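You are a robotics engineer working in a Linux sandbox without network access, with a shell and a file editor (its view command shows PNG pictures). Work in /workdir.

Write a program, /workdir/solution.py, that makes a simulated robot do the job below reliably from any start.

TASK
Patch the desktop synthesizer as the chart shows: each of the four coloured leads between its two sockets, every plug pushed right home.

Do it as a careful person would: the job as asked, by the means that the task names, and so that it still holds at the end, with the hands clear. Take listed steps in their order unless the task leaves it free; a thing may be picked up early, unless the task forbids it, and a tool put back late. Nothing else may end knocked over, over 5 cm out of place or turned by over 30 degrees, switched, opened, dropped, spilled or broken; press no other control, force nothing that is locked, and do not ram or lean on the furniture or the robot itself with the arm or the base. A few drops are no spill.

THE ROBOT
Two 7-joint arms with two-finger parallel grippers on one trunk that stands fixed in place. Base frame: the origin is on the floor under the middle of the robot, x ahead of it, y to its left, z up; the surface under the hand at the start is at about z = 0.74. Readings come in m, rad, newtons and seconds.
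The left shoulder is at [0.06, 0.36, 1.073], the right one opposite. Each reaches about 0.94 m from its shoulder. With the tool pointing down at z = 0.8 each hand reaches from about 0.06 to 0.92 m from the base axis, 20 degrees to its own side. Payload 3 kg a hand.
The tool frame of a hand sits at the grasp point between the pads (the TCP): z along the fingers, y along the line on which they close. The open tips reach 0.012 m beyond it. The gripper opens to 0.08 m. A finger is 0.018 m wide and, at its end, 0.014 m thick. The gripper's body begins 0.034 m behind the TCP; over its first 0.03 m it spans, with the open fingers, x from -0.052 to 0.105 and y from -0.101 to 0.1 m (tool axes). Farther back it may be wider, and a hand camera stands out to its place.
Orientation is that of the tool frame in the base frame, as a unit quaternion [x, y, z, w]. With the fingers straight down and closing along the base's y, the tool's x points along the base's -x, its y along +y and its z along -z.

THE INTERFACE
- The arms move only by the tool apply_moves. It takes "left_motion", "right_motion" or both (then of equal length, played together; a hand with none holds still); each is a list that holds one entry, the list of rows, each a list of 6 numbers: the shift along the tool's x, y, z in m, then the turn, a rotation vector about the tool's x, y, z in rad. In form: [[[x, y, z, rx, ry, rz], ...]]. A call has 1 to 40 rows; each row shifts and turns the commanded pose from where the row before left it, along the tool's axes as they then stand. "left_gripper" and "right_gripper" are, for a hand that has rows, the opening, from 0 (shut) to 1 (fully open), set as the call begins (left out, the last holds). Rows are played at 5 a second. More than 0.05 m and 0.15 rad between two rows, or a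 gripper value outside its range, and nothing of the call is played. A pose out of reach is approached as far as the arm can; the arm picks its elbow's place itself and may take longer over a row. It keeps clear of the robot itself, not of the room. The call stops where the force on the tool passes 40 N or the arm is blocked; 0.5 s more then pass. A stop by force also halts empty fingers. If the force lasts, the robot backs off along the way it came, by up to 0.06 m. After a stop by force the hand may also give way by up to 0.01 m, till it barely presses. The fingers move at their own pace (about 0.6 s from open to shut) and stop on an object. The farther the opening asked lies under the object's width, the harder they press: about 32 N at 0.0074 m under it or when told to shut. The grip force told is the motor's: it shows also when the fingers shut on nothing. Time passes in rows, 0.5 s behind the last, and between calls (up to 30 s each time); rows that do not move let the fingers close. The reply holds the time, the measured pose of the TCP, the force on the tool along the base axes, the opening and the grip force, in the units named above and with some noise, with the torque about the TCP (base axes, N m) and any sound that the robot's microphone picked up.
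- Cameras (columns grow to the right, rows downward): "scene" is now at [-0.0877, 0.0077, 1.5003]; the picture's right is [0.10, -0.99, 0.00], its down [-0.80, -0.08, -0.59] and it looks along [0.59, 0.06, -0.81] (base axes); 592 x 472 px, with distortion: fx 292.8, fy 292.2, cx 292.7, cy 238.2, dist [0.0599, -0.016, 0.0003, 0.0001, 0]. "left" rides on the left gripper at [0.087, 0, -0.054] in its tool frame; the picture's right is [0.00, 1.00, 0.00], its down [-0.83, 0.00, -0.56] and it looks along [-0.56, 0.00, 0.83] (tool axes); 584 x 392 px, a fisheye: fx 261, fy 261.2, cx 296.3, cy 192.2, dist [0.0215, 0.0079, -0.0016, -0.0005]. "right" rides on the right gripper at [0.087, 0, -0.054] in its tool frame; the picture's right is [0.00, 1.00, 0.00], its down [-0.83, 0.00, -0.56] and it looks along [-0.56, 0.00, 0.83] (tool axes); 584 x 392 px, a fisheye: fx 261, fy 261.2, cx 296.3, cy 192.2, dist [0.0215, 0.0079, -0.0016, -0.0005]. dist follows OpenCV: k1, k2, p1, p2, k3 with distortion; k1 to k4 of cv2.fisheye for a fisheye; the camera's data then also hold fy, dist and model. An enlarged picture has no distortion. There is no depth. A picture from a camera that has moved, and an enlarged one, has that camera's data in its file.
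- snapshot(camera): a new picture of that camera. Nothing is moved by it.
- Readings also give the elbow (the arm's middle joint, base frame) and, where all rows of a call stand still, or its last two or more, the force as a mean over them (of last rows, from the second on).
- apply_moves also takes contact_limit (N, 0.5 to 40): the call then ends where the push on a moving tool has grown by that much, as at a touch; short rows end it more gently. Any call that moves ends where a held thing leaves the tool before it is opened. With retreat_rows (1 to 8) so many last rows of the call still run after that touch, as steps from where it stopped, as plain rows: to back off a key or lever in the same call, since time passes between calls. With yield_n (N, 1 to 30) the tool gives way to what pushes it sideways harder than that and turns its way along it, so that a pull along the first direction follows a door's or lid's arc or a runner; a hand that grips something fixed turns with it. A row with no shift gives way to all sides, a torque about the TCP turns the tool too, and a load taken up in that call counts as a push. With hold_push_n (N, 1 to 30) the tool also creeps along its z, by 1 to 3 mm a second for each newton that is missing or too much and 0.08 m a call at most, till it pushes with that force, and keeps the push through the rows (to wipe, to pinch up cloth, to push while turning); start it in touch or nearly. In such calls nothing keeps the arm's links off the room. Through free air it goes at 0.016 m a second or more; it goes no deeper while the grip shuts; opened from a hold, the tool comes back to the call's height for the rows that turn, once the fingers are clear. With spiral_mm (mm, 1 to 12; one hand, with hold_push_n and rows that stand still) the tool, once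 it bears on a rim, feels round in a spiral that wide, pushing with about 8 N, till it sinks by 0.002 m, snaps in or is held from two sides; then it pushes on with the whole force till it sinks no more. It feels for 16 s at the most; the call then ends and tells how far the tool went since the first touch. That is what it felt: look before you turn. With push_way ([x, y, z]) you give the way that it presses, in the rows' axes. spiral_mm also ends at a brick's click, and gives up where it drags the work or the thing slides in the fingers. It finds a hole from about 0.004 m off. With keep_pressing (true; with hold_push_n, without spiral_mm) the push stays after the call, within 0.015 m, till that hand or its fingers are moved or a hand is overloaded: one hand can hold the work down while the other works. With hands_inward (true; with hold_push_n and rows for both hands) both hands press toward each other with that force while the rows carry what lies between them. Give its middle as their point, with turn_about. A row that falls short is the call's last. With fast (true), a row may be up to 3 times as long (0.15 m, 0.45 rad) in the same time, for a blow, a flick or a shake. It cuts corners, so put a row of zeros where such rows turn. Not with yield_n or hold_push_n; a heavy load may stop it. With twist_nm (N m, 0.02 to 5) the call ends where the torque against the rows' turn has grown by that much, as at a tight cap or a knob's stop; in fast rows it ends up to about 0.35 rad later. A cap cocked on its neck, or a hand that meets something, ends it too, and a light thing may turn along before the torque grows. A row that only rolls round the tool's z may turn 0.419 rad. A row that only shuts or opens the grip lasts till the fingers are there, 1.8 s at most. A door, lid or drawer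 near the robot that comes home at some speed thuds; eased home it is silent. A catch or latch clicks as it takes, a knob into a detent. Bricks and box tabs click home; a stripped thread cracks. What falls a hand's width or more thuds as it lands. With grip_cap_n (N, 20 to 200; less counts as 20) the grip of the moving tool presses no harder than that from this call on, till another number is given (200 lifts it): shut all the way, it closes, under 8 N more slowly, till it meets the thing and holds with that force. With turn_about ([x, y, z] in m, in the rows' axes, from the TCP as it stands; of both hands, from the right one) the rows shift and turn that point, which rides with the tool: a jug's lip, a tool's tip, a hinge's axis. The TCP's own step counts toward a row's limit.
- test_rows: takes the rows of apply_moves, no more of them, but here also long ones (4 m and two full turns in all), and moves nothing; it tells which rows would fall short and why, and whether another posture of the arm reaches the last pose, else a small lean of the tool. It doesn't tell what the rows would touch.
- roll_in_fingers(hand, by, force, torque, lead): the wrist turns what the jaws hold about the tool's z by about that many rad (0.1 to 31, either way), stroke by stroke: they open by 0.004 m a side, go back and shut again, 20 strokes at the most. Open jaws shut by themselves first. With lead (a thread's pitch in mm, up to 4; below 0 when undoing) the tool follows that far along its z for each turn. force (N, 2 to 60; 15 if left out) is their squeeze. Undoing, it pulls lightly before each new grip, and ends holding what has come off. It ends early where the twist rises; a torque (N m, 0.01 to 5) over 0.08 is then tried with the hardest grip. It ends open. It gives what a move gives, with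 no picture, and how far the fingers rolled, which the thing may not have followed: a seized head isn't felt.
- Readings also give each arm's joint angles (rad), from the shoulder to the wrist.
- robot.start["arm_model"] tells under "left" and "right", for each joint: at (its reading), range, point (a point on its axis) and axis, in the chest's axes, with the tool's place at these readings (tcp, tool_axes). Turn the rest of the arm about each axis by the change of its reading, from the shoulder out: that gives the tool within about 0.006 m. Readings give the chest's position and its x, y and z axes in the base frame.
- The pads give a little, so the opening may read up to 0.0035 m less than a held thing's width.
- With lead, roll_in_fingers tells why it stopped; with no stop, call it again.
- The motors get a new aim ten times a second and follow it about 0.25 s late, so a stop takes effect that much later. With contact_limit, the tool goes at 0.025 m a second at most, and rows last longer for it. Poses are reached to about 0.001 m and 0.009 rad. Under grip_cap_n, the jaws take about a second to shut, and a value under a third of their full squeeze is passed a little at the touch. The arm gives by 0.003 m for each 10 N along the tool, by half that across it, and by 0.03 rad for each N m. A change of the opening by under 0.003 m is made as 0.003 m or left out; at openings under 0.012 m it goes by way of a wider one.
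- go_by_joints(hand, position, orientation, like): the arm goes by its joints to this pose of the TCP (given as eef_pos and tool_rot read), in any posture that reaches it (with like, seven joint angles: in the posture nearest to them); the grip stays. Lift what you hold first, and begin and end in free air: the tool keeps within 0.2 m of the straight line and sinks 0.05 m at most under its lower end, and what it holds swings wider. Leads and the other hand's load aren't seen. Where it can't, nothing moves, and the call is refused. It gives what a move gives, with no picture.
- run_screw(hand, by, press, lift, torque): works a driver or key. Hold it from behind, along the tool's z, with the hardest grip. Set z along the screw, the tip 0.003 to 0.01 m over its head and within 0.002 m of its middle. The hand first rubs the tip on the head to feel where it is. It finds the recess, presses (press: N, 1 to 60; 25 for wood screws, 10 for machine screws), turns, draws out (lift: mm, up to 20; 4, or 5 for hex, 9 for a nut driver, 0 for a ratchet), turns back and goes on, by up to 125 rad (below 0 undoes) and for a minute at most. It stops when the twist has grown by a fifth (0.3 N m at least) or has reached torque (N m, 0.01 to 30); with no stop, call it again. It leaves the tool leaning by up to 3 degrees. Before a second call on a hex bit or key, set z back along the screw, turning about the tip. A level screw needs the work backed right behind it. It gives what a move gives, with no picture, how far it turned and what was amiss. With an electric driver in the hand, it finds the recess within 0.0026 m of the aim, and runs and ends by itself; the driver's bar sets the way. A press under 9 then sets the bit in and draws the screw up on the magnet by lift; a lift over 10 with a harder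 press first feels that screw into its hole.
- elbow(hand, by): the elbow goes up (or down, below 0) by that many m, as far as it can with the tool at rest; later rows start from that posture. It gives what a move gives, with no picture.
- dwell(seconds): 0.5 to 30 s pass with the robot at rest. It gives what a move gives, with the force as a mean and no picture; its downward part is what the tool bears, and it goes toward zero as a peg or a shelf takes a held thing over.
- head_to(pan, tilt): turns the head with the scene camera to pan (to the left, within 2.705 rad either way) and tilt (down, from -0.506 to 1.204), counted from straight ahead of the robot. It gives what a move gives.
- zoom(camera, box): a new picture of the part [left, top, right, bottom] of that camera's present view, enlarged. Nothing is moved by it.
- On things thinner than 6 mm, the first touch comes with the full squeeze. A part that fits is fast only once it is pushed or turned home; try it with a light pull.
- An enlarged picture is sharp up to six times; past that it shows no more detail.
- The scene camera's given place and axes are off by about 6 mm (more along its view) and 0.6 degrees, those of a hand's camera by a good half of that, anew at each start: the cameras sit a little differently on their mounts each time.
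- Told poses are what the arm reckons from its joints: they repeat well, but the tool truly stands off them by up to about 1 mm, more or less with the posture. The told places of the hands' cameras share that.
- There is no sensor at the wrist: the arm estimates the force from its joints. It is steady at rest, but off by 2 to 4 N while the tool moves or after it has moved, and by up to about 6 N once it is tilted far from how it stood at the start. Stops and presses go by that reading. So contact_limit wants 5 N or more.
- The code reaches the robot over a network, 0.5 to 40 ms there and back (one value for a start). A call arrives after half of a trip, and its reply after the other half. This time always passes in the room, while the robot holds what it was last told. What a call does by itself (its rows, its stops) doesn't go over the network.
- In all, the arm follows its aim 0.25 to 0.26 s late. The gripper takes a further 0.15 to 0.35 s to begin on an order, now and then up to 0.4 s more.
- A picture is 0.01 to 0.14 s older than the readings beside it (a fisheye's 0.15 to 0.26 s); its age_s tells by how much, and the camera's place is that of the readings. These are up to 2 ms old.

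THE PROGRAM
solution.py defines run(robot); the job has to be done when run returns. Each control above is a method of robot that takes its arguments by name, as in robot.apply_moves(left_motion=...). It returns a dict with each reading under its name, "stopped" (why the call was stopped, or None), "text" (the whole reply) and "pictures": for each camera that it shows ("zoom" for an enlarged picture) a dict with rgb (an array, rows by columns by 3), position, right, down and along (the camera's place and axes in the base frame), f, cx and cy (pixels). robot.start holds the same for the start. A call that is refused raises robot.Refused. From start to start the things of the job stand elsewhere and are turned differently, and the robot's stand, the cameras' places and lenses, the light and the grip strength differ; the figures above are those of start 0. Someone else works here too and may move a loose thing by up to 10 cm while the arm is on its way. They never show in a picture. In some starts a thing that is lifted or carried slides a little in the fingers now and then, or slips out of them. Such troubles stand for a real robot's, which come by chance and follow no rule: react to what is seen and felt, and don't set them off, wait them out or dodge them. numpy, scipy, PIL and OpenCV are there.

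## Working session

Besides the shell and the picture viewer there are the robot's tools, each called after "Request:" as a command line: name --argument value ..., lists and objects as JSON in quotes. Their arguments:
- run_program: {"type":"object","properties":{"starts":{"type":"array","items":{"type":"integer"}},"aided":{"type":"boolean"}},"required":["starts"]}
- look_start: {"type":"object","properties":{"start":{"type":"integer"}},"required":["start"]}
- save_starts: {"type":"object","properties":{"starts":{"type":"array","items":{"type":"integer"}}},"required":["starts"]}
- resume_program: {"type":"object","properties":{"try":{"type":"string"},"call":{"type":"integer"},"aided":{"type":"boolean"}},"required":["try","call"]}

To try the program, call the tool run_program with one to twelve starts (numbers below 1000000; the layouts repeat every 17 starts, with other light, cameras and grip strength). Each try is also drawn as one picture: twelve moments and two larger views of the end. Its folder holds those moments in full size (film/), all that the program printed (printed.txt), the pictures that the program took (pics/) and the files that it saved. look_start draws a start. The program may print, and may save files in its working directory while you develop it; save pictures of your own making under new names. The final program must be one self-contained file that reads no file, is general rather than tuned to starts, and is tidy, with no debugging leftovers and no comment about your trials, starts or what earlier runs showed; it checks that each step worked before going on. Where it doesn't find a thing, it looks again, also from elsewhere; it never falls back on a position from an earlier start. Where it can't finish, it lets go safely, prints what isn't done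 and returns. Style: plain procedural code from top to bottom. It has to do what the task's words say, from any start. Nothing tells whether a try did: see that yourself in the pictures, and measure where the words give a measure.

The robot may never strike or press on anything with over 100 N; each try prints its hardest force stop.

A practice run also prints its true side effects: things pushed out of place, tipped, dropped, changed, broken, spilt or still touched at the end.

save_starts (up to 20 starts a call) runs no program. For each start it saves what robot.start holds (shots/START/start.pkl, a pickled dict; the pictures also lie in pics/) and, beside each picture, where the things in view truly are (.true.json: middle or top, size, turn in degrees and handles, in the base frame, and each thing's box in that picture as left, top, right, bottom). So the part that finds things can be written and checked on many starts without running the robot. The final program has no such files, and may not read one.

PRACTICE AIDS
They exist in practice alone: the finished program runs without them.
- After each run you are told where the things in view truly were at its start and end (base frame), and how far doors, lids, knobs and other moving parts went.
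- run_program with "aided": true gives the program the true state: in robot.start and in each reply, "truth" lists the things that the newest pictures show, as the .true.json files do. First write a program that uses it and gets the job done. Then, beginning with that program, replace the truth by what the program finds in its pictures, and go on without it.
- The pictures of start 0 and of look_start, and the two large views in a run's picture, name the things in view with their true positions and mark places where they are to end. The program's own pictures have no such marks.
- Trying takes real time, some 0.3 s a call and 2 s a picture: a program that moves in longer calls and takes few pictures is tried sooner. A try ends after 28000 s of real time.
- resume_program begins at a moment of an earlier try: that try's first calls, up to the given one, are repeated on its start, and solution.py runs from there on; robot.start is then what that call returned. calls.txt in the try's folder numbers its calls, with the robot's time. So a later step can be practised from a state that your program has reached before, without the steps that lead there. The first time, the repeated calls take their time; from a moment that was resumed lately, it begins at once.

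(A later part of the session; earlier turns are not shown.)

```bash
cd /workdir && sed -n 420,900p final_out.py
```

```text
    return seen, np.array([project(view, rings[k]) for k in seen]).reshape(-1, 2)


def fit_board(sightings, hand=None):
    """Fit the board's place to sighted sockets and, if a hand is named, its camera's mount too."""
    def misses(x):
        out = [(project(remount(view, x[4:]) if hand else view, on_board(SOCKETS[seen], bot.board + x[:4])) - pixels)
               .ravel() / view["f"] / 0.0006 for view, seen, pixels in sightings]
        return np.concatenate(out + [x / freedom])

    if not any(seen for _, seen, _ in sightings):
        return False
    freedom = np.array([1, 1, 1, 0.002, 0.004, 0.004, 0.008, 0.007, 0.007, 0.007] if hand else [1, 1, 0.004, 1e-5])
    fit = least_squares(misses, np.zeros(len(freedom)), loss="soft_l1", x_scale=0.001)
    error = np.median(abs(fit.fun[:-len(freedom)]))
    if error > (2.5 if hand else 6):
        return False
    bot.board = bot.board + fit.x[:4]
    if hand:
        bot.mount[hand], bot.rise[hand] = fit.x[4:], bot.board[3]
    return True


def find_board():
    """Find the synthesizer with the head's camera, turning the head if it doesn't show."""
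    for hand in SIDE:
        rest(hand)
    for pan, tilt in ((0.0, 0.72), (0.3, 0.65), (-0.3, 0.65), (0.0, 0.9)):
        bot.now = bot.robot.head_to(pan=pan, tilt=tilt)
        view = snapshot("scene")
        board = match_panel(view, [0.7, 0.0, 0.0, bot.board[3]], 0.33, 0.7)
        if board is not None:
            bot.board = board
            balance_white("scene", view)
            return
    raise Trouble("the synthesizer is nowhere to be seen")


def calibrate(hand):
    """Look at the sockets from several sides, to learn how the hand's camera sits and where the board is."""
    for _ in range(2):
        sightings, bot.board[3] = [], 0.0
        for u, v, z, yaw, lean in ((-0.04, 0.06, 0.95, 0.0, 0.0), (-0.05, 0.03, 0.93, 0.9, 0.0),
                                   (-0.05, 0.16, 0.97, -0.3, -0.3), (-0.04, 0.03, 0.93, -1.1, 0.0),
                                   (-0.07, 0.02, 0.90, -0.3, 0.3)):
            place = within_reach(hand, on_board([u, v * SIDE[hand], z]), 0.75 + 0.2 * min(lean, 0))
            go(hand, place, pointing(bot.board[2] + yaw * SIDE[hand], lean), opening=FULL_GAP, within=0.02)
            view = snapshot(hand)
            if not sightings:
                closer = match_panel(view, bot.board, 0.05, 0.1)
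                bot.board = bot.board if closer is None else closer
            sightings.append((view, *sight_sockets(view, 0.015)))
        if sum(len(seen) >= 4 for _, seen, _ in sightings) >= 4 and fit_board(sightings, hand):
            balance_white(hand, sightings[2][0])
            return
        find_board()
    raise Trouble(f"the {hand} camera does not show the sockets")


def follow_board(hand):
    """Look whether the board is still where it was, and take its new place if it is not."""
    use(hand)
    for back in (0.05, 0.2):
        approach(hand, within_reach(hand, on_board([-back, 0.05 * SIDE[hand], 0.98]), 0.75), pointing(bot.board[2]))
        view = snapshot(hand)
        board = match_panel(view, bot.board, 0.12, 0.35)
        if board is not None:
            if np.linalg.norm(board[:2] - bot.board[:2]) > 0.012 or abs(board[2] - bot.board[2]) > 0.05:
                bot.board = board
            fit_board([(view, *sight_sockets(view, 0.015))])
            return
    raise Trouble("the synthesizer is no longer where it was")


# ---------------------------------------------------------------- reading the chart

def dark_bars(view):
    """The corners (from the top left, clockwise) of each wide dark bar on a pale ground."""
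    image = cv2.GaussianBlur(view["rgb"], (0, 0), 1.0).max(axis=2)
    dark = (image < 0.42 * np.percentile(image, 90)).astype(np.uint8)
    for contour in cv2.findContours(dark, cv2.RETR_LIST, cv2.CHAIN_APPROX_SIMPLE)[0]:
        if cv2.contourArea(contour) < 1000:
            continue
        solid = cv2.drawContours(np.zeros_like(dark), [contour], -1, 1, cv2.FILLED)
        inside = cv2.findNonZero(cv2.morphologyEx(solid, cv2.MORPH_OPEN, np.ones((5, 5))))
        if inside is None:
            continue
        hull = cv2.convexHull(inside)[:, 0].astype(np.float32)
        corners = hull[[np.argmax(hull @ way) for way in ([-1, -1], [1, -1], [1, 1], [-1, 1])]]
        width, height = np.linalg.norm(corners[1] - corners[0]), np.linalg.norm(corners[3] - corners[0])
        if height > 15 and 2.5 < width / height < 7 and cv2.contourArea(corners) > 0.93 * cv2.contourArea(hull):
            yield corners


def chart_in(view):
    """The two sockets of each colour, from the dots on the chart's drawing of the panel; None if unclear."""
    dots = np.column_stack([(0.155 - SOCKETS[:, 1]) / 0.31, (0.095 - SOCKETS[:, 0]) / 0.067])
    spot = level_grid(np.zeros(3), 0.003, 0.003, 0.001)[..., :2].reshape(-1, 2) / [0.31, 0.067]
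    for corners in dark_bars(view):
        warp = cv2.getPerspectiveTransform(np.float32([[0, 0], [1, 0], [1, 1], [0, 1]]), corners)
        shown = sample(view["rgb"], cv2.perspectiveTransform(dots[:, None] + spot, warp))
        patch = {colour: [int(k) for k in np.flatnonzero(tint(shown, colour).mean(axis=1) > 0.4)] for colour in COLOURS}
        if all(len(pair) == 2 and pair[0] < 5 <= pair[1] for pair in patch.values()):
            return patch
    return None


def read_chart():
    """Read the chart that stands behind the synthesizer, looking round if it isn't legible at once."""
    for u, v, radius in ((0.3, 0, 0.24), (0.3, 0.15, 0.22), (0.3, -0.15, 0.22), (0.3, 0, 0.15), (0.25, 0, 0.36)):
        point = on_board([u, v, 0.89])
        bot.now = bot.robot.head_to(pan=float(np.arctan2(point[1], point[0])), tilt=0.55)
        snapshot("scene")
        patch = chart_in(close_up("scene", point, radius))
        if patch:
            return patch
    raise Trouble("the chart cannot be read")


# ---------------------------------------------------------------- finding a plug

def round_about(axis, start, angles):
    """Directions across an axis, at these angles from a first one."""
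    return np.outer(np.cos(angles), unit(start)) + np.outer(np.sin(angles), np.cross(axis, unit(start)))


def plug_outline(place, rot, eye):
    """Points on the coloured outline of a plug as seen from the eye, and the way out from them (plug frame)."""
    eye = (eye - place) @ rot
    parts = [(np.zeros(3), UP, BODY_L, BODY_R), (ARM_Z * UP, np.array([-1.0, 0, 0]), ARM_L, ARM_R)]
    points, outwards = [], []
    for (base, axis, length, radius), other in zip(parts, parts[::-1]):
        along = (eye - base) @ axis
        toward = eye - base - along * axis
        grazing = np.arccos(min(radius / np.linalg.norm(toward), 1.0))
        depths = np.arange(0.0015, length - 0.001, 0.0015)
        outward = [np.repeat(round_about(axis, toward, [grazing, -grazing]), len(depths), axis=0)]
        edge = [base + np.outer(np.tile(depths, 2), axis) + radius * outward[0]]
        for end, cap, cap_shows in ((base, -axis, along < 0), (base + length * axis, axis, along > length)):
            angles = np.arange(-np.pi, np.pi, 0.0015 / radius)
            normals = round_about(axis, toward, angles[(abs(angles) < grazing) != cap_shows])
            rim = end - BEVEL * cap + (radius - BEVEL) * normals
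            out = unit(np.cross(np.cross(axis, normals), rim - eye))
            outward.append(out * np.sign((out * (normals + cap)).sum(axis=1, keepdims=True)))
            edge.append(rim + BEVEL * outward[-1])
        edge, outward = np.vstack(edge), np.vstack(outward)
        sight = (edge + 0.0005 * outward)[:, None] + unit(edge - eye)[:, None] * steps(0.03, 0.001)[:, None]
        depth = (sight - other[0]) @ other[1]
        aside = np.linalg.norm(sight - other[0] - depth[..., None] * other[1], axis=-1)
        free = ~((depth > 0) & (depth < other[2]) & (aside < other[3])).any(axis=1)
        points.append(edge[free])
        outwards.append(outward[free])
    return np.vstack(points), np.vstack(outwards)


def agreement(view, colour, place, rot, shifts, probe, pin_weight):
    """For each shift of a plug, how much of its head's outline and of its pin's two sides lies on edges."""
    def either_side(image, points, outward):
        return [sample(image, project(view, (points + side * outward) @ rot.T + place + shifts[:, None]))
                for side in (-probe, probe)]

    inner, outer = either_side(mask(view, colour), *plug_outline(place, rot, view["eye"]))
    score = (inner - outer).mean(axis=1)
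    if pin_weight:
        across = np.tile([[1], [-1]], (16, 1)) * unit(np.cross(UP, (view["eye"] - place) @ rot))
        along = np.outer(np.linspace(BODY_L + 0.002, PLUG_L - 0.004, 32), UP)
        inner, outer = either_side(view["rgb"], along + PIN_R * across, across / 2)
        contrast = abs(inner - outer).sum(axis=2) / (inner + outer + 20).sum(axis=2)
        score += pin_weight * np.minimum(contrast / 0.1, 1).mean(axis=1)
    return score


def best_fit(views, colour, point, rots, shifts, probe, pin_weight=0.0):
    """Of all these axes and shifts of a plug whose head has its middle at the point, the one that the views show.

    Gives the head's middle, the axes and the score.
    """
    scores = np.array([np.mean([agreement(view, colour, point - HEAD_Z * rot[:, 2], rot, shifts, probe, pin_weight)
                                for view in views], axis=0) for rot in rots])
    which, where = np.unravel_index(np.argmax(scores), scores.shape)
    return point + shifts[where], rots[which], scores[which, where]


def closer_fit(views, colour, point, rot, freedom, pin_weight=0.0):
    """Improve a fit in ever smaller steps; freedom marks the plug's axes along and about which it may move."""
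    shifts = spread(*[steps(2 * free, 1) for free in freedom[:3]])
    turns = np.vstack([np.zeros(3)] + [way * axis for axis in np.eye(3)[np.array(freedom[3:]) > 0] for way in (1, -1)])
    for step in (0.001, 0.001, 0.0005, 0.0005, 0.0005, 0.00025, 0.00025):
        point, rot, score = best_fit(views, colour, point, rot @ turn(turns * step * 70), shifts @ rot.T * step,
                                     0.0004 + step, pin_weight)
    return point, rot, score


def standing_plug(views, colour, foot, sway):
    """A plug whose pin is in the hole at the foot point, its head within a few times sway of the hole's axis.

    Gives its head's middle, its yaw and how far it stands proud, or None.
    """
    def allowed(offset):
        return np.linalg.norm(offset[..., :2], axis=-1) <= sway * (2.5 + offset[..., 2] / 0.01)

    around = foot + HEAD_Z * UP + spread(*[steps(0.012, 0.004)] * 3)
    if min(sample(mask(view, colour), project(view, around[:, None])).mean() for view in views) < 0.04:
        return None
    shifts = spread(steps(4 * sway, 0.002), steps(4 * sway, 0.002), np.arange(0, 0.027, 0.002))
    rots = [pointing(yaw) for yaw in steps(np.pi, np.pi / 12)[1:]]
    point, rot, _ = best_fit(views, colour, foot + HEAD_Z * UP, rots, shifts[allowed(shifts)], 0.0016)
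    point, rot, score = closer_fit(views, colour, point, rot, [sway > 0, sway > 0, 1, 0, 0, 1])
    off = point - foot - HEAD_Z * UP
    return (point, heading(rot), off[2]) if score > 0.45 and off[2] > -0.006 and allowed(0.7 * off) else None


def is_home(plug):
    return plug is not None and plug[2] < HOME_SLACK


def occupied(views, colour, points):
    """Those of the points that show in a lead's colour in all the views."""
    for view in views:
        points = points[ndimage.map_coordinates(mask(view, colour), project(view, points).T[::-1], order=1) > 0.5]
    return points


def main_direction(points):
    return np.linalg.svd(points - points.mean(axis=0), full_matrices=False)[2][0]


def thickest(views, colour, points):
    """The point at which two or more views show a lump of the colour as thick as a plug's head, or None."""
    shares = []
    for view in views:
        far = np.linalg.norm(points - view["eye"], axis=1)
        levels = np.geomspace(far.min(), far.max(), 5)
        blurred = [cv2.GaussianBlur(mask(view, colour), (0, 0), 0.004 * view["f"] / level) for level in levels]
        where = [np.interp(far, levels, range(5)), *project(view, points).T[::-1]]
        shares.append(ndimage.map_coordinates(blurred, where, order=1))
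    shares = np.sort(shares, axis=0)
    best = np.argmax(shares[-2] + shares.mean(axis=0))
    return points[best] if shares[-2, best] > 0.5 else None


def loose_plug(views, colour, points, hanging=False):
    """A plug that lies, or hangs by its cord, among these points: its head's middle, its axes and the fit's score."""
    point = thickest(views, colour, points)
    if point is None:
        return None, None, 0.0
    rots = np.array([pointing(2.4 * k, np.arcsin(k / 75)) for k in range(30 if hanging else -75, 76)])
    arms = point - rots[:, None, :, 0] * np.linspace(0.01, 0.02, 6)[:, None]
    covered = np.mean([sample(mask(view, colour), project(view, arms)).mean(axis=1) for view in views], axis=0)
    spins, shifts = turn(np.outer(steps(np.pi, np.pi / 9)[1:], [1, 0, 0])), spread(*[steps(0.005, 0.0025)] * 3)
    fits = [best_fit(views, colour, point, rot @ spins, shifts, 0.002, 0.7) for rot in rots[np.argsort(-covered)[:45]]]
    for count in (6, 2, 1):
        fits = sorted(fits, key=lambda fit: -fit[2])[:count]
        fits = [closer_fit(views, colour, point, rot, np.ones(6), 0.7) for point, rot, _ in fits]
    point, rot, score = fits[0]
    return point, rot, score


def offered_plug(views, colour, point, rot, closing):
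    """A plug near this pose whose pin is held between pads that close along an axis; gives what loose_plug gives."""
    lump = thickest(views, colour, point + spread(*[steps(0.024, 0.002)] * 3))
    if lump is None:
        return None, None, 0.0
    rots = [turn(pitch * closing) @ rot @ turn(roll * UP) for pitch in steps(0.6, 0.2) for roll in steps(3, 0.2)]
    fits = [best_fit(views, colour, guess, rots, spread(*[steps(0.008, 0.002)] * 3), 0.0016) for guess in (point, lump)]
    point, rot, score = closer_fit(views, colour, *max(fits, key=lambda fit: fit[2])[:2], np.ones(6))
    return point, rot, score


# ---------------------------------------------------------------- looking where the plugs are

def look_from(hand, place, swings, points, radius):
    """For each point, close views of it with the tool at one place but turned this way and that."""
    use(hand)
    views = []
    for swing in swings:
        approach(hand, within_reach(hand, place, 0.78), pointing(bot.board[2] + swing), 0.06)
        views.append([close_up(hand, point, radius) for point in points])
    return list(zip(*views))


def look_at(hand, colour, place):
    """Look for a plug that stands in a socket or a rack's hole, from other sides too if it doesn't show at once."""
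    foot = foot_of(place)
    for height, swings in ((0.075, (0.45, -0.45)), (0.1, (1.0, 0.0)), (0.1, (0.0, -1.0))):
        views, = look_from(hand, foot + height * UP, swings, [foot + 0.018 * UP], 0.045)
        plug = standing_plug(views, colour, foot, 0.002)
        if plug or (place < len(SOCKETS) and any(find_ring(view, place, foot, 0.006) is not None for view in views)):
            return plug
    return None


def survey_racks():
    """The holes of the racks in which the plugs of each colour stand."""
    found = {colour: [] for colour in COLOURS}
    for hand in SIDE:
        holes = [place for place in range(len(SOCKETS), len(PLACES)) if PLACES[place, 1] * SIDE[hand] > 0]
        middle = on_mat(PLACES[holes].mean(axis=0))
        views, = look_from(hand, middle + 0.13 * UP, (0.4, -0.4), [middle], 0.13)
        for colour in COLOURS:
            found[colour] += [place for place in holes if standing_plug(views, colour, foot_of(place), 0.002)]
    return found


def take_stock(colour):
    """Look again where a lead's plugs stand."""
    follow_board(nearer_hand(bot.board))
    racks = survey_racks()
    if not any(racks.values()) and not np.allclose(bot.mat, bot.board[:3], atol=0.005):
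        bot.mat = bot.board[:3].copy()
        racks = survey_racks()
    bot.standing[colour] = racks[colour]
    for socket in bot.patch[colour]:
        if look_at(nearer_hand(foot_of(socket)), colour, socket):
            bot.standing[colour].append(socket)
        else:
            bot.home.discard(socket)


def look_over():
    """Look once more at the plugs that were pushed home, closely if in doubt; strike off those that are not home."""
    for hand in SIDE:
        plugs = [(colour, socket) for colour, pair in bot.patch.items() for socket in pair
                 if socket in bot.home and SOCKETS[socket, 1] * SIDE[hand] > 0]
        feet = [foot_of(socket) for _, socket in plugs]
        shown = look_from(hand, on_board([0.01, 0.06 * SIDE[hand], 0.92]), (0.45, -0.45), feet, 0.045)
        for (colour, socket), foot, views in zip(plugs, feet, shown):
            if not (is_home(standing_plug(views, colour, foot, 0.002)) or is_home(look_at(hand, colour, socket))):
                bot.home.discard(socket)


def lying_plugs(colour):
    """Where the plugs of a lead lie that stand in no hole, as far as they show."""
    points = spread(np.arange(-0.36, 0.2, 0.004), steps(0.48, 0.004), np.arange(DESK_Z + 0.007, PANEL_Z + 0.035, 0.006))
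    points = on_board(points[(abs(points[:, 0]) > 0.1) | (abs(points[:, 1]) > 0.172) | (points[:, 2] > PANEL_Z)])
    standing = [foot_of(place) + HEAD_Z * UP for place in bot.standing[colour]]
    views, lying = [], []
    for back in (0.0, 0.13):
        for hand in SIDE:
            use(hand)
            for u, v, yaw in ((-0.10, 0.12, 0.0), (-0.04, 0.33, -0.5), (-0.10, 0.22, 0.6), (0.1, 0.28, -1.3)):
                place = within_reach(hand, on_board([u - back, v * SIDE[hand], 1.0]), 0.75)
                approach(hand, place, pointing(bot.board[2] + yaw * SIDE[hand], -0.2), FULL_GAP)
                views.append(snapshot(hand))
        while len(standing + lying) < 2:
            for head in standing + lying:
                points = points[np.linalg.norm(points - head, axis=1) > 0.026]
            point = thickest(views, colour, points)
            if point is None:
                break
            lying.append(point)
        if lying:
            break
    return lying


def look_round(hand, point, facing, radius):
    """Close views from three sides of what is in the air within a radius of the point."""
    views = []
    for yaw in facing + np.sign(facing) * np.array([0.55, -0.65, 0.0]):
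        place = point + turn(yaw * UP) @ [-0.14 - 0.4 * radius, 0, 0.11]
        go(hand, place, pointing(yaw, 0.55), opening=FULL_GAP, within=0.02)
        views.append(close_up(hand, point, radius))
    return views
# ---------------------------------------------------------------- holding a plug
# A hold is the middle of the plug's head in the tool's frame, and the lean of the tool at which the pin is upright.

CARRY_Z, GRIP_DEPTH, PAD_MIDDLE = 0.834, 0.006, 0.0065
LEANS = np.radians([0, 5, 10, 15, 20])


def easiest_yaw(hand, point, lean, wanted, swing):
    """The yaw nearest to the wanted one at which a hand reaches a point with this lean; None if there is none."""
    for yaw in sorted(wanted + steps(swing, 0.087), key=lambda yaw: abs(yaw - wanted)):
        if reaches(hand, point, pointing(yaw, lean)):
            return yaw
    return None


def plan_move(hand, point, plug_yaw, socket):
    """The cost, lean and yaw with which a hand best takes a plug to a socket; None if it can't."""
    plans = []
    for lean in LEANS:
        here = easiest_yaw(hand, point, lean, plug_yaw, 0.53)
        there = easiest_yaw(hand, foot_of(socket) + BODY_L * UP, lean, bot.board[2], 1.05)
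        if here is not None and there is not None:
            plans.append((lean + abs(here - plug_yaw) + 0.3 * abs(there - bot.board[2]), lean, here))
    return min(plans, default=None)


def must_hold(hand):
    if not holds(hand):
        raise Trouble(f"the plug slipped out of the {hand} hand")


def grip(hand, point, plug_rot, lean, opening=GRIP_GAP):
    """Come down along a plug's axis and shut the fingers on its head. Gives the hold."""
    rot = plug_rot @ turn([0, -lean, 0])
    place = point + (GRIP_DEPTH - HEAD_Z) * plug_rot[:, 2] - PAD_MIDDLE * rot[:, 2]
    approach(hand, place - 0.03 * plug_rot[:, 2], rot, opening)
    if not go(hand, place, rot, step=0.008, within=0.0008, contact_limit=10):
        raise Trouble("something is in the way of the fingers")
    fingers(hand, 0.0)
    if not 0.012 < gap(hand) < 0.0175:
        fingers(hand, opening)
        raise Trouble("the fingers did not close on the plug's head")
    place, rot = tool(hand)
    return (point - place) @ rot * [1, 0, 1], lean


def clear_sides(hand, point, yaw):
    """Pass the open fingers along both sides of a standing plug, to push away what lies against it."""
    rot = pointing(yaw)
    approach(hand, point + rot @ [0.03, 0, -0.04], rot, 0.028)
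    go(hand, point + rot @ [0.03, 0, -0.006], rot, step=0.008, contact_limit=8)
    shift(hand, rot @ [-0.05, 0, 0], step=0.008, contact_limit=12)
    shift(hand, 0.04 * UP)


def pick(colour, place, sockets):
    """Draw a plug out of where it stands, with a hand that can take it to its socket. Gives the hand and the hold."""
    foot = foot_of(place)
    hand = max(SIDE, key=lambda hand: SIDE[hand] * PLACES[place, 1]) if place >= len(SOCKETS) else nearer_hand(foot)
    for _ in range(3):
        plug = look_at(hand, colour, place)
        if plug is None:
            raise Trouble(f"no {colour} plug stands where one was seen")
        point, yaw, proud = plug
        plan = plan_move(hand, point, yaw, sockets[hand])
        if plan is None:
            hand = OTHER[hand]
            continue
        axis = unit(point - foot + 0.008 * UP) if proud > 0.005 else UP
        try:
            held = grip(hand, point, turn(np.cross(UP, axis)) @ pointing(plan[2]), plan[1])
        except Trouble:
            shift(hand, 0.04 * UP)
            clear_sides(hand, point, yaw)
            continue
        if place < len(SOCKETS) and not shift(hand, 0.005 * axis, step=0.001, contact_limit=8):
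            push_down(hand, 30, rows=14, yield_n=3)
            withdraw(hand)
            raise Trouble(f"the {colour} plug sits fast in {NAMES[place]}")
        bot.home.discard(place)
        bot.standing[colour].remove(place)
        shift(hand, (0.045 - proud) * axis, step=0.015)
        must_hold(hand)
        return hand, held
    raise Trouble(f"the {colour} plug cannot be taken")


def holding(hand, held):
    """The middle of the held plug's head and its axes in the base frame."""
    place, rot = tool(hand)
    return place + rot @ held[0], rot @ turn([0, held[1], 0])


def tip(hand, held):
    point, rot = holding(hand, held)
    return point + TIP_Z * rot[:, 2]


def tip_at(held, point, yaw):
    """The tool's pose that puts the held plug's tip on the point, with the pin as upright as the hand may lean."""
    rot = pointing(yaw, np.clip(held[1], -0.6, 0.5))
    return point - rot @ (held[0] + TIP_Z * turn([0, held[1], 0])[:, 2]), rot


def socket_yaw(hand, held, socket, swing=0.0):
    yaw = easiest_yaw(hand, foot_of(socket) + BODY_L * UP, np.clip(held[1], -0.6, 0.5), bot.board[2] + swing, np.pi)
    if yaw is None:
        raise Trouble(f"the {hand} hand cannot reach {NAMES[socket]} as it holds the plug")
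    return yaw


def carry(hand, held, socket):
    """Bring the held plug over a socket, by way of the strip between the two rows."""
    goal, yaw = SOCKETS[socket], socket_yaw(hand, held, socket)
    lane, side = max(goal[0], 0.02), np.clip(to_board(tip(hand, held))[1], -0.2, 0.2)
    place, rot = tool(hand)
    way = [(place + max(0, CARRY_Z - tip(hand, held)[2]) * UP, rot)]
```

```bash
cd /workdir && sed -n 900,1400p final_out.py
```

```text
    way = [(place + max(0, CARRY_Z - tip(hand, held)[2]) * UP, rot)]
    way += [tip_at(held, on_board([u, v, CARRY_Z]), yaw)
            for u, v in ((lane, side), (lane, goal[1] + 0.2 * side), goal[:2])]
    arrived = travel(hand, way, step=0.025)
    must_hold(hand)
    if not arrived:
        raise Trouble(f"the plug did not get to {NAMES[socket]}")


# ---------------------------------------------------------------- plugging in

def watching_pose(hand, point, plug_yaw):
    """A pose from which a hand's camera sees a plug at this point and yaw from the side, past what the hand holds."""
    wanted = -1.13 * SIDE[hand]
    for yaw in sorted(steps(2.0, 0.087), key=lambda yaw: abs(yaw - wanted)):
        pose = point + turn(yaw * UP) @ [-0.17, 0.045 * SIDE[hand] * holds(hand), 0.09], pointing(yaw, 0.58)
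        if abs(np.sin(yaw - plug_yaw)) > 0.75 and reaches(hand, *pose):
            return pose
    raise Trouble(f"the {hand} hand cannot look at the plug from the side")


def two_views(hand, held, socket):
    """The held plug over its socket, through its own hand's camera and from the side through the other's."""
    view = snapshot(hand)
    seen, pixels = sight_sockets(view, 0.008)
    fit_board([(view, seen, pixels)])
    mouth, watcher = foot_of(socket), OTHER[hand]
    go(watcher, *watching_pose(watcher, mouth + 0.035 * UP, heading(tool(hand)[1])), within=0.01,
       opening=None if holds(watcher) else 0.06)
    own, side = (close_up(camera, tip(hand, held) + 0.012 * UP, 0.055) for camera in (hand, watcher))
    ring = find_ring(side, socket, mouth, 0.009)
    if ring is not None:
        side["eye"] = side["eye"] + mouth - ring
    return own, side, bool(seen) or ring is not None


def measure_hold(hand, colour, held, views):
    """How the plug sits in the fingers now; it may have slid or turned, though seldom by much."""
    point, rot = holding(hand, held)
    place, tool_rot = tool(hand)
    least, seen = 0.7, held
    for swing, slide in ((0.32, 0.005), (2.4, 0.009)):
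        rots = [rot @ turn([0, pitch, 0]) for pitch in steps(swing, 0.08)]
        shifts = spread(steps(slide, 0.001), [0], steps(slide, 0.001)) @ rot.T
        rough = best_fit(views, colour, point, rots, shifts, 0.0012, 0.8)[:2]
        head, axes, score = closer_fit(views, colour, *rough, [1, 1, 1, 0, 1, 1], 0.8)
        if score > least:
            seen = (head - place) @ tool_rot, np.arctan2(*(axes[:, 2] @ tool_rot)[[0, 2]])
        if score > 1.0:
            break
        least = max(score + 0.15, 0.75)
    return seen


def cord_across(views, mouth, colours, margin):
    """The nearest point of a cord within a margin of a socket's middle and the way to push it off, or None."""
    points = mouth + spread(steps(0.03, 0.0015), steps(0.03, 0.0015), np.arange(0.002, 0.026, 0.002))
    points = (np.vstack([occupied(views, colour, points) for colour in colours]) - mouth) * [1, 1, 0]
    away = np.linalg.norm(points, axis=1)
    if np.sum(away < margin) < 4:
        return None
    near = points[away < away.min() + 0.008]
    way = np.cross(UP, main_direction(near))
    side = near.mean(axis=0) @ way
    way *= np.sign(side if abs(side) > 0.004 else points[away < 0.028].mean(axis=0) @ way) or 1
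    return mouth + near.mean(axis=0), way


def cord_at_pin(views, colour, head):
    """Whether the held plug's own cord curls in under its head."""
    points = spread(steps(0.009, 0.001), steps(0.009, 0.001), -np.arange(0.011, 0.05, 0.001))
    points = points[np.linalg.norm(points[:, :2], axis=1) < BODY_R + 0.001]
    past_head = np.linalg.norm(np.cross(points, unit(head + points - views[1]["eye"])), axis=1) > 0.014
    return len(occupied(views, colour, head + points[past_head])) > 250


def sweep(hand, held, yaw, mouth, cord, way):
    """Push a cord aside with the held plug's pin."""
    first, last = cord - 0.011 * way, mouth + 0.03 * way
    go(hand, *tip_at(held, first + 0.012 * UP, yaw))
    travel(hand, [tip_at(held, point + 0.0015 * UP, yaw) for point in (first, last)], step=0.005, contact_limit=7)
    shift(hand, 0.025 * UP - 0.003 * way, step=0.01)


def enter(hand, held, yaw, point):
    """Lower the pin onto a point; tells whether it found a hole there."""
    def depth():
        return point[2] - tip(hand, held)[2]

    go(hand, *tip_at(held, point + 0.004 * UP, yaw), step=0.012, within=0.0006, contact_limit=10)
    if not go(hand, *tip_at(held, point - 0.010 * UP, yaw), step=0.002, contact_limit=7) and depth() < 0.006:
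        push_down(hand, 9, rows=6, yield_n=3)
    must_hold(hand)
    if depth() < 0.004:
        shift(hand, (depth() + 0.004) * UP)
    return depth() > 0.004


def line_up(hand, colour, held, socket, swings):
    """Hold the plug just over its socket and sweep cords off that; use up swings of yaw while its own is in the way.

    Gives the hold and the yaw.
    """
    sweeps, followed = 0, False
    for _ in range(12):
        yaw = socket_yaw(hand, held, socket, swings[0])
        go(hand, *tip_at(held, foot_of(socket) + 0.013 * UP, yaw), step=0.012, contact_limit=10)
        *views, sighted = two_views(hand, held, socket)
        must_hold(hand)
        was, held, mouth = held, measure_hold(hand, colour, held, views), foot_of(socket)
        cord = cord_across(views, mouth, COLOURS, BODY_R + 0.002 - 0.002 * sweeps)
        if not -0.7 < held[1] < 0.65:
            raise Trouble("the plug has turned too far in the fingers")
        if not sighted and not followed:
            follow_board(hand)
            carry(hand, held, socket)
            followed = True
        elif abs(held[1] - was[1]) > 0.12:
            continue
        elif cord and sweeps < 2:
            sweep(hand, held, yaw, mouth, *cord)
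            sweeps += 1
        elif len(swings) > 1 and (cord_across(views, mouth, [colour], BODY_R + 0.001)
                                  or cord_at_pin(views, colour, holding(hand, held)[0])):
            shift(hand, 0.02 * UP)
            swings.pop(0)
        else:
            return held, yaw
    raise Trouble(f"the {colour} plug cannot be lined up with {NAMES[socket]}")


def plug_in(hand, colour, held, socket):
    """Take the held plug to a socket and put it in; push it home if the socket is its own and the hand is over it."""
    carry(hand, held, socket)
    swings = [0.0, 1.2, -1.2, 2.2, -2.2, 0.0]
    for attempt in range(4):
        (held, yaw), mouth = line_up(hand, colour, held, socket, swings), foot_of(socket)
        spots = [mouth] + [mouth + 0.0022 * turn(k * np.pi / 3 * UP)[:, 0] for k in range(6 if attempt else 0)]
        if not any(enter(hand, held, yaw, spot) for spot in spots):
            continue
        pushable = held[1] < 0.39 and socket in bot.patch[colour]
        if not pushable:
            shift(hand, -0.012 * UP, step=0.002, contact_limit=6)
        snapped = pushable and any(push_down(hand, 30, rows=14, yield_n=3) for _ in range(2))
        if snapped or not pushable or attempt > 1:
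            withdraw(hand)
            bot.standing[colour].append(socket)
            view = close_up(hand, mouth + 0.012 * UP, 0.04)
            if snapped and is_home(standing_plug([view], colour, mouth, 0)):
                bot.home.add(socket)
            get_clear(hand)
            return
        shift(hand, (mouth[2] + 0.013 - tip(hand, held)[2]) * UP, step=0.012)
        must_hold(hand)
        swings = swings[1:] or swings
    raise Trouble(f"the {colour} plug does not go into {NAMES[socket]}")


def press_home(colour, socket):
    """Press on a plug that stands in its socket with the shut fingers; tells whether it is home then."""
    hand = nearer_hand(foot_of(socket))
    for presses in (2, 1, 0):
        plug = look_at(hand, colour, socket)
        if plug is None:
            raise Trouble(f"the {colour} plug is not in {NAMES[socket]}")
        if not presses or (presses == 1 and is_home(plug)):
            return is_home(plug)
        top = foot_of(socket) + (BODY_L + plug[2]) * UP
        yaw = bearing(hand, top)
        rot = pointing(yaw, next((lean for lean in LEANS if reaches(hand, top, pointing(yaw, lean))), 0))
        approach(hand, top + 0.008 * UP - 0.012 * rot[:, 2], rot, 0.0)
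        shift(hand, -0.012 * UP, step=0.003, contact_limit=7)
        push_down(hand, 30, rows=16)
        withdraw(hand)


# ---------------------------------------------------------------- fetching a plug that lies loose

HANDOVER, HIGH_REACH = np.array([0.52, 0.13, 0.96]), 0.61


def obstacles():
    """Points on the tops of the desk, the mat and all that stands on it."""
    blocks = [(on_mat([0, 0, DESK_Z]), 0.3, 0.6), (on_mat([-0.01, 0, MAT_Z]), 0.17, 0.41)]
    blocks += [(on_mat(HOLES[side::2].mean(axis=0)), 0.02, 0.1) for side in (0, 1)]
    blocks += [(on_board([0, 0, PANEL_Z]), 0.1, 0.16)]
    blocks += [(on_board([0, 0.167 * side, CHEEK_Z]), 0.1, 0.005) for side in (1, -1)]
    blocks += [(on_board(knob + 0.013 * UP), 0.01, 0.01) for knob in KNOBS]
    blocks += [(foot_of(k) + BODY_L * UP, 0.01, 0.01) for places in bot.standing.values() for k in places]
    return np.vstack([level_grid(*block, 0.005, bot.board[2]).reshape(-1, 3) for block in blocks])


def has_room(tops, place, rot, depth):
    """Whether the gripper keeps off these points at this pose, with none less than depth beyond its grasp point."""
    x, y, z = ((tops - place) @ rot).T
    jaws, bar = (abs(x) < 0.01) & (abs(y) < 0.023), (abs(x) < 0.03) & (abs(y) < 0.105)
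    mounts = (-0.056 < x) & (x < 0.112) & (abs(y) < 0.021)
    return not np.any(jaws & (z < depth) | bar & (z < -0.031) | mounts & (z < -0.043))


def pinch(hand, poses):
    """Shut the finger tips on a thin thing and lift it, at the first of these targets and attitudes that has room.

    Tells whether the fingers got there.
    """
    tops, poses = obstacles(), [(target - 0.007 * rot[:, 2], rot) for target, rot in poses]
    roomy = (pose for depth in (0.009, 0.005) for pose in poses
             if reaches(hand, *pose) and has_room(tops, *pose, depth))
    place, rot = next(roomy, (None, None))
    if place is None:
        return False
    with suppress(Trouble):
        approach(hand, place - 0.035 * rot[:, 2], rot, 0.02)
        if not go(hand, place, rot, step=0.004, contact_limit=7):
            shift(hand, 0.0005 * UP)
    if np.linalg.norm(tool(hand)[0] - place) > 0.009:
        withdraw(hand)
        return False
    fingers(hand, 0.0)
    shift(hand, 0.04 * UP, step=0.015, contact_limit=6)
    return True


def take_pin(hand, colour, near):
    """Pinch the pin of a plug that lies near a point, its head out on the flat side of the gripper.

    Gives the plug's axes, or None.
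    """
    views, = look_from(hand, np.r_[near[:2], 0.89], (0.8, 0.0, -0.8), [near], 0.06)
    point, rot, score = loose_plug(views, colour, near + spread(*[steps(0.014, 0.002)] * 3))
    if score < 0.6:
        return None
    pin = rot[:, 2]
    yaw, rise = np.arctan2(-pin[1], -pin[0]), np.arcsin(pin[2])
    leans = [lean for lean in (0.0, -0.12, 0.12, -0.3, 0.3, -0.5, 0.5, -0.75) if -0.25 < lean + rise < 0.75]
    poses = [(point + 0.028 * pin, turn(roll * pin) @ pointing(yaw + swing, lean))
             for roll in (0, 0.12, -0.12) for swing in (0, 0.25, -0.25, 0.45, -0.45) for lean in leans]
    return rot if pinch(hand, poses) and holds(hand) else None


def lay_down(hand):
    """Lay what a hand holds on the free mat on its side of the synthesizer, a little differently each time."""
    place, rot = tool(hand)
    over = within_reach(hand, on_board([bot.dice.uniform(0.04, 0.09), 0.265 * SIDE[hand], 0.9]), 0.78)
    yaw = easiest_yaw(hand, over, 0.0, heading(rot) + bot.dice.uniform(-1.2, 1.2), np.pi) or 0.0
    way = [(no_lower(place, over[2]), rot), (over, pointing(yaw))]
    travel(hand, way, within=0.02, contact_limit=7)
    go(hand, np.r_[tool(hand)[0][:2] - [0.04, 0], MAT_Z + 0.025], pointing(yaw), within=0.02, contact_limit=7)
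    withdraw(hand)


def move_into_open(hand, colour, head):
    """Lift a plug that cannot be taken where it lies by the cord next to it, and lay it on the free mat."""
    views, = look_from(hand, np.r_[head[:2], 0.93], (0.9, 0.0, -0.9), [head], 0.11)
    space = head * [1, 1, 0] + spread(steps(0.1, 0.002), steps(0.1, 0.002), np.arange(MAT_Z, PANEL_Z + 0.035, 0.002))
    cord = occupied(views, colour, space)
    others = np.vstack([occupied(views, other, space) for other in COLOURS if other != colour])
    poses, away = [], bot.dice.uniform(0.04, 0.07)
    for point in sorted(cord[::8], key=lambda point: abs(np.linalg.norm(point - head) - away)):
        piece = cord[np.linalg.norm(cord - point, axis=1) < 0.012]
        middle, (x, y, _) = piece.mean(axis=0), main_direction(piece)
        if len(piece) > 20 and np.all(np.linalg.norm((others - middle) * [1, 1, 0.7], axis=1) > 0.016):
            poses += [(middle, pointing(np.arctan2(y, x) + about)) for about in (0, np.pi)]
    if not pinch(hand, poses):
        raise Trouble(f"the {colour} cord cannot be taken")
    lay_down(hand)


def offer(holder, axes, spot):
    """Hold out the head of a plug that is held by its pin, with these axes in the tool. Gives the way to face it."""
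    lean = min(0.85 - np.arcsin(axes[2, 2]) / 2, 1.15)
    facings = SIDE[holder] * (1.5 + np.array([0, -0.25, 0.25, -0.5, 0.5, -0.75]))
    facing = min(facings, key=lambda facing: max(2.2, abs(
        wrist_angle(OTHER[holder], spot, pointing(facing - np.pi, lean) @ axes) - np.mean(WRIST_RANGE))))
    (place, rot), offered = tool(holder), pointing(facing - np.pi, lean)
    way = [(no_lower(place, 0.89), rot), (spot + offered @ (0.028 * axes[:, 2] - 0.007 * UP), offered)]
    arrived = travel(holder, way, contact_limit=10)
    must_hold(holder)
    if not arrived:
        raise Trouble("the lead is caught")
    return facing


def hand_over(holder, colour, plug_rot, spot, socket):
    """The free hand takes the head of a plug that the other holds by its pin. Gives its hold."""
    hand, axes = OTHER[holder], tool(holder)[1].T @ plug_rot
    plan = plan_move(hand, spot, bot.board[2], socket)
    for _ in range(3):
        axes = turn(-np.arctan2(axes[1, 2], axes[0, 2]) * UP) @ axes
        facing = offer(holder, axes, spot)
        offered, views = tool(holder)[1], look_round(hand, spot, facing, 0.06)
        point, rot, score = offered_plug(views, colour, spot, offered @ axes, offered[:, 1])
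        must_hold(holder)
        if score < 0.6:
            continue
        axes = offered.T @ rot
        if reaches(hand, point, rot):
            go(hand, point - 0.1 * rot[:, 2], rot, within=0.02, opening=0.028)
            try:
                held = grip(hand, point, rot, plan[1] if plan else LEANS[-1], 0.028)
            except Trouble:
                shift(hand, -0.1 * rot[:, 2])
                continue
            fingers(holder, 0.022)
            shift(holder, 0.05 * rot[:, 2] - 0.02 * offered[:, 2])
            return held
    raise Trouble(f"the {colour} plug cannot be handed over")


def hoist(hand, lying):
    """Raise the held end of a lead over its lying plug until that hangs free."""
    rot = pointing(bot.board[2])
    above = within_reach(hand, np.r_[lying[:2] + 0.05 * rot[:2, 0], HANDOVER[2] + HANG_L], HIGH_REACH)
    shift(hand, max(0, 0.93 - tool(hand)[0][2]) * UP, step=0.02, contact_limit=12)
    raised = travel(hand, [(np.r_[above[:2], 1.0], rot), (above, rot)], within=0.02, contact_limit=12)
    must_hold(hand)
    if not raised:
        raise Trouble("the lead is caught")


def take_hanging(holder, colour, socket):
    """Turn the hanging plug's head to the free hand, which takes it. Gives that hand's hold."""
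    hand, yaw = OTHER[holder], heading(tool(holder)[1])
    spot, facing = HANDOVER * [1, SIDE[holder], 1], 1.6 * SIDE[holder]
    offset = 0.04 * turn(yaw * UP)[:, 0] - HANG_L * UP
    plan = plan_move(hand, spot, bot.board[2], socket)
    for _ in range(6):
        go(holder, within_reach(holder, spot - offset, HIGH_REACH), pointing(yaw), step=0.012, within=0.02)
        bot.now = bot.robot.dwell(seconds=12)
        must_hold(holder)
        near = tool(holder)[0] + offset
        space = near + spread(steps(0.13, 0.003), steps(0.13, 0.003), steps(0.07, 0.003))
        point, rot, score = loose_plug(look_round(hand, near, facing, 0.15), colour, space, hanging=True)
        swing = 0.8
        if score > 0.6:
            offset = point - tool(holder)[0]
            swing = wrap(facing - np.arctan2(rot[1, 2], rot[0, 2]))
        if score > 0.7 and abs(swing) < 0.5 and np.linalg.norm(point - spot) < 0.09 and point[2] > spot[2] - 0.03:
            try:
                return grip(hand, point, rot, plan[1] if plan else LEANS[-1])
            except Trouble:
                shift(hand, -0.08 * rot[:, 2])
        shift(hand, turn(facing * UP) @ [-0.08, 0, 0], within=0.02)
        angle = wrist_angle(holder, tool(holder)[0], pointing(yaw + swing))
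        swing -= SIDE[holder] * (angle - np.clip(angle, *WRIST_RANGE))
        yaw, offset = yaw + swing, turn(swing * UP) @ offset
    raise Trouble(f"the hanging {colour} plug cannot be taken")


def fetch(colour, head):
    """Patch a loose plug whose other end is in a socket: one hand lifts it by the pin, the other takes its head.

    If that hand does not reach the socket, it stands the plug in a free one that both hands reach.
    """
    partner, = bot.standing[colour]
    socket, spot = max(set(bot.patch[colour]) - {partner}), on_board([-0.13, SOCKETS[partner, 1], 0.93])
    holder = min(SIDE, key=lambda hand: max(reach(hand, head), reach(OTHER[hand], foot_of(socket)) - 0.05))
    rot = take_pin(holder, colour, head)
    if rot is None:
        move_into_open(nearer_hand((head + 2 * foot_of(partner)) / 3), colour, head)
        return
    if plan_move(OTHER[holder], spot, bot.board[2], socket) is None:
        free = set(range(len(SOCKETS))).difference(*bot.standing.values())
        socket = min(free, key=lambda place: max(reach(hand, foot_of(place)) for hand in SIDE))
    held = hand_over(holder, colour, rot, spot, socket)
    use(OTHER[holder])
    plug_in(OTHER[holder], colour, held, socket)


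def patch_hanging(colour, lying):
    """Patch a lead with a loose plug and none in a socket: lifted by one end it hangs, and the free hand takes it."""
    shares = [dict(zip(SIDE, pair)) for pair in (bot.patch[colour], bot.patch[colour][::-1])]
    sockets = min(shares, key=lambda share: max(reach(hand, foot_of(share[hand])) for hand in SIDE))
    if bot.standing[colour]:
        holder, held = pick(colour, bot.standing[colour][0], sockets)
    else:
        taken = (head for head in lying if take_pin(nearer_hand(head), colour, head) is not None)
        head = next(taken, None)
        if head is None:
            move_into_open(nearer_hand(lying[0]), colour, lying[0])
            return
        holder, held = nearer_hand(head), None
    hand, place = OTHER[holder], tool(holder)[0]
    try:
        hoist(holder, max(lying, key=lambda point: np.linalg.norm(point - place), default=place))
        other_held = take_hanging(holder, colour, sockets[hand])
        mouth, yaw = foot_of(sockets[hand]), socket_yaw(hand, other_held, sockets[hand])
        go_together({holder: watching_pose(holder, mouth + 0.14 * UP, yaw),
                     hand: tip_at(other_held, mouth + [-0.06, 0.02 * SIDE[hand], 0.09], yaw)})
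        use(hand)
        plug_in(hand, colour, other_held, sockets[hand])
    finally:
        let_go(hand)
        if held is not None and holds(holder):
            use(holder)
            plug_in(holder, colour, held, sockets[holder])
        let_go(holder)


def rescue(colour):
    """Take a step with a lead of which a plug is missing from the racks and the sockets."""
    follow_board(nearer_hand(bot.board))
    lying, standing = lying_plugs(colour), bot.standing[colour]
    for place, foot in enumerate(map(foot_of, range(len(PLACES)))):
        if any(np.linalg.norm(head - foot - HEAD_Z * UP) < 0.014 for head in lying):
            if look_at(nearer_hand(foot), colour, place):
                standing.append(place)
                return
    if standing and standing[0] >= len(SOCKETS):
        patch_hanging(colour, lying)
    elif not lying:
        raise Trouble(f"a {colour} plug is nowhere to be seen")
    elif standing:
        fetch(colour, lying[0])
    else:
        patch_hanging(colour, lying)


# ---------------------------------------------------------------- the job

def let_go(hand):
    """Set down what a hand holds and take the hand away."""
    if holds(hand):
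        lay_down(hand)
    rest(hand)


def patch_end(colour, socket):
    """Get a plug of this colour home in the socket, from wherever the lead's plugs are."""
    unsure = False
    for _ in range(8):
        try:
            if unsure:
                take_stock(colour)
            standing, unsure = bot.standing[colour], False
            if socket in bot.home:
                return
            if len(standing) < 2:
                rescue(colour)
            elif socket in standing and press_home(colour, socket):
                bot.home.add(socket)
            else:
                source = socket if socket in standing else max(set(standing) - bot.home)
                hand, held = pick(colour, source, dict.fromkeys(SIDE, socket))
                plug_in(hand, colour, held, socket)
        except (Trouble, bot.robot.Refused) as trouble:
            print(f"Another try at {NAMES[socket]}: {trouble}")
            unsure = True
            for hand in SIDE:
                let_go(hand)


def patch_all():
    """Outputs first, then inputs, the inner leads before the outer; so the cords keep off the sockets still wanted."""
    colours = sorted(COLOURS, key=lambda colour: min(bot.standing[colour], default=0))
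    for end in (0, 1, 0, 1):
        for colour in colours:
            patch_end(colour, bot.patch[colour][end])
    for _ in range(2):
        before = set(bot.home)
        look_over()
        if bot.home == before:
            break
        for colour in colours:
            for socket in before & set(bot.patch[colour]):
                patch_end(colour, socket)


def run(robot):
    bot.robot, bot.now = robot, robot.start
    bot.lens = dict(robot.start["pictures"])
    bot.mount = {camera: np.zeros(6) for camera in bot.lens}
    bot.gains = {camera: np.ones(3) for camera in bot.lens}
    try:
        find_board()
        bot.patch = read_chart()
        for hand in SIDE:
            calibrate(hand)
            rest(hand)
        bot.mat = bot.board[:3].copy()
        bot.standing = survey_racks()
        patch_all()
    except (Trouble, robot.Refused) as trouble:
        print("Stopped:", trouble)
    for hand in SIDE:
        with suppress(Trouble, robot.Refused):
            let_go(hand)
    undone = [f"{colour} in {NAMES[socket]}" for colour, pair in bot.patch.items() for socket in pair
              if socket not in bot.home]
    if undone or not bot.patch:
        print("Not done:", ", ".join(undone) or "the whole patch")
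    else:
        print("All four leads are patched and pushed home.")
```

```bash
cd /workdir && cat final.py && tail -c 200 src/45_look.py | cat -A | tail -5 && head -3 src/50_patch.py && cat build.sh
```

```text
import glob,re
s=''.join(open(f).read() for f in sorted(glob.glob('/workdir/src/[0-9]*.py')))
s=re.sub(r'except Trouble as trouble:\n\s+note\("TROUBLE", trouble\)\n','except Trouble:\n',s)
s=''.join(l for l in s.splitlines(True) if not re.match(r'\s*(note|keep)\(',l)).rstrip()+'\n'
open('/workdir/final_out.py','w').write(s)
for i,l in enumerate(s.splitlines(),1):
    if len(l)>120: print(i,len(l),l)
print(len(s.splitlines()),'lines')
4 * radius, 0, 0.11]$
        go(hand, place, pointing(yaw, 0.55), opening=FULL_GAP, within=0.02)$
        views.append(close_up(hand, point, radius))$
    keep("hanging", views, point)$
    return views$
# ---------------------------------------------------------------- holding a plug
# A hold is the middle of the plug's head in the tool's frame, and the lean of the tool at which the pin is upright.

#!/bin/bash
cd /workdir; cat src/[0-9]*.py src/dev.py $1 > solution.py; python3 -m pyflakes solution.py 2>/dev/null; python3 -m py_compile solution.py
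```

```bash
cd /workdir && printf '\n\n' >> src/45_look.py && python3 final.py && cp final_out.py solution.py && python3 -m py_compile solution.py && grep -n -B3 '^# -----' solution.py | head -70; grep -n 'note(\|keep(\|pickle\|open(' solution.py; cp -r src src_v10
```

```text
1394 lines
47-    """A step did not work."""
48-
49-
50:# ---------------------------------------------------------------- geometry
--
144-    return min(SIDE, key=lambda hand: reach(hand, point))
145-
146-
147:# ---------------------------------------------------------------- moving
--
276-    bot.board[3] = bot.rise[hand]
277-
278-
279:# ---------------------------------------------------------------- cameras
--
371-    bot.gains[camera] = bot.gains[camera] * PANEL_COLOUR * colour[1] / colour
372-
373-
374:# ---------------------------------------------------------------- finding the board
--
491-    raise Trouble("the synthesizer is no longer where it was")
492-
493-
494:# ---------------------------------------------------------------- reading the chart
--
536-    raise Trouble("the chart cannot be read")
537-
538-
539:# ---------------------------------------------------------------- finding a plug
--
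686-    return point, rot, score
687-
688-
689:# ---------------------------------------------------------------- looking where the plugs are
--
783-    return views
784-
785-
786:# ---------------------------------------------------------------- holding a plug
--
908-        raise Trouble(f"the plug did not get to {NAMES[socket]}")
909-
910-
911:# ---------------------------------------------------------------- plugging in
--
1075-        withdraw(hand)
1076-
1077-
1078:# ---------------------------------------------------------------- fetching a plug that lies loose
--
1317-        patch_hanging(colour, lying)
1318-
1319-
1320:# ---------------------------------------------------------------- the job
1153:def move_into_open(hand, colour, head):
1261:        move_into_open(nearer_hand((head + 2 * foot_of(partner)) / 3), colour, head)
1281:            move_into_open(nearer_hand(lying[0]), colour, lying[0])
```

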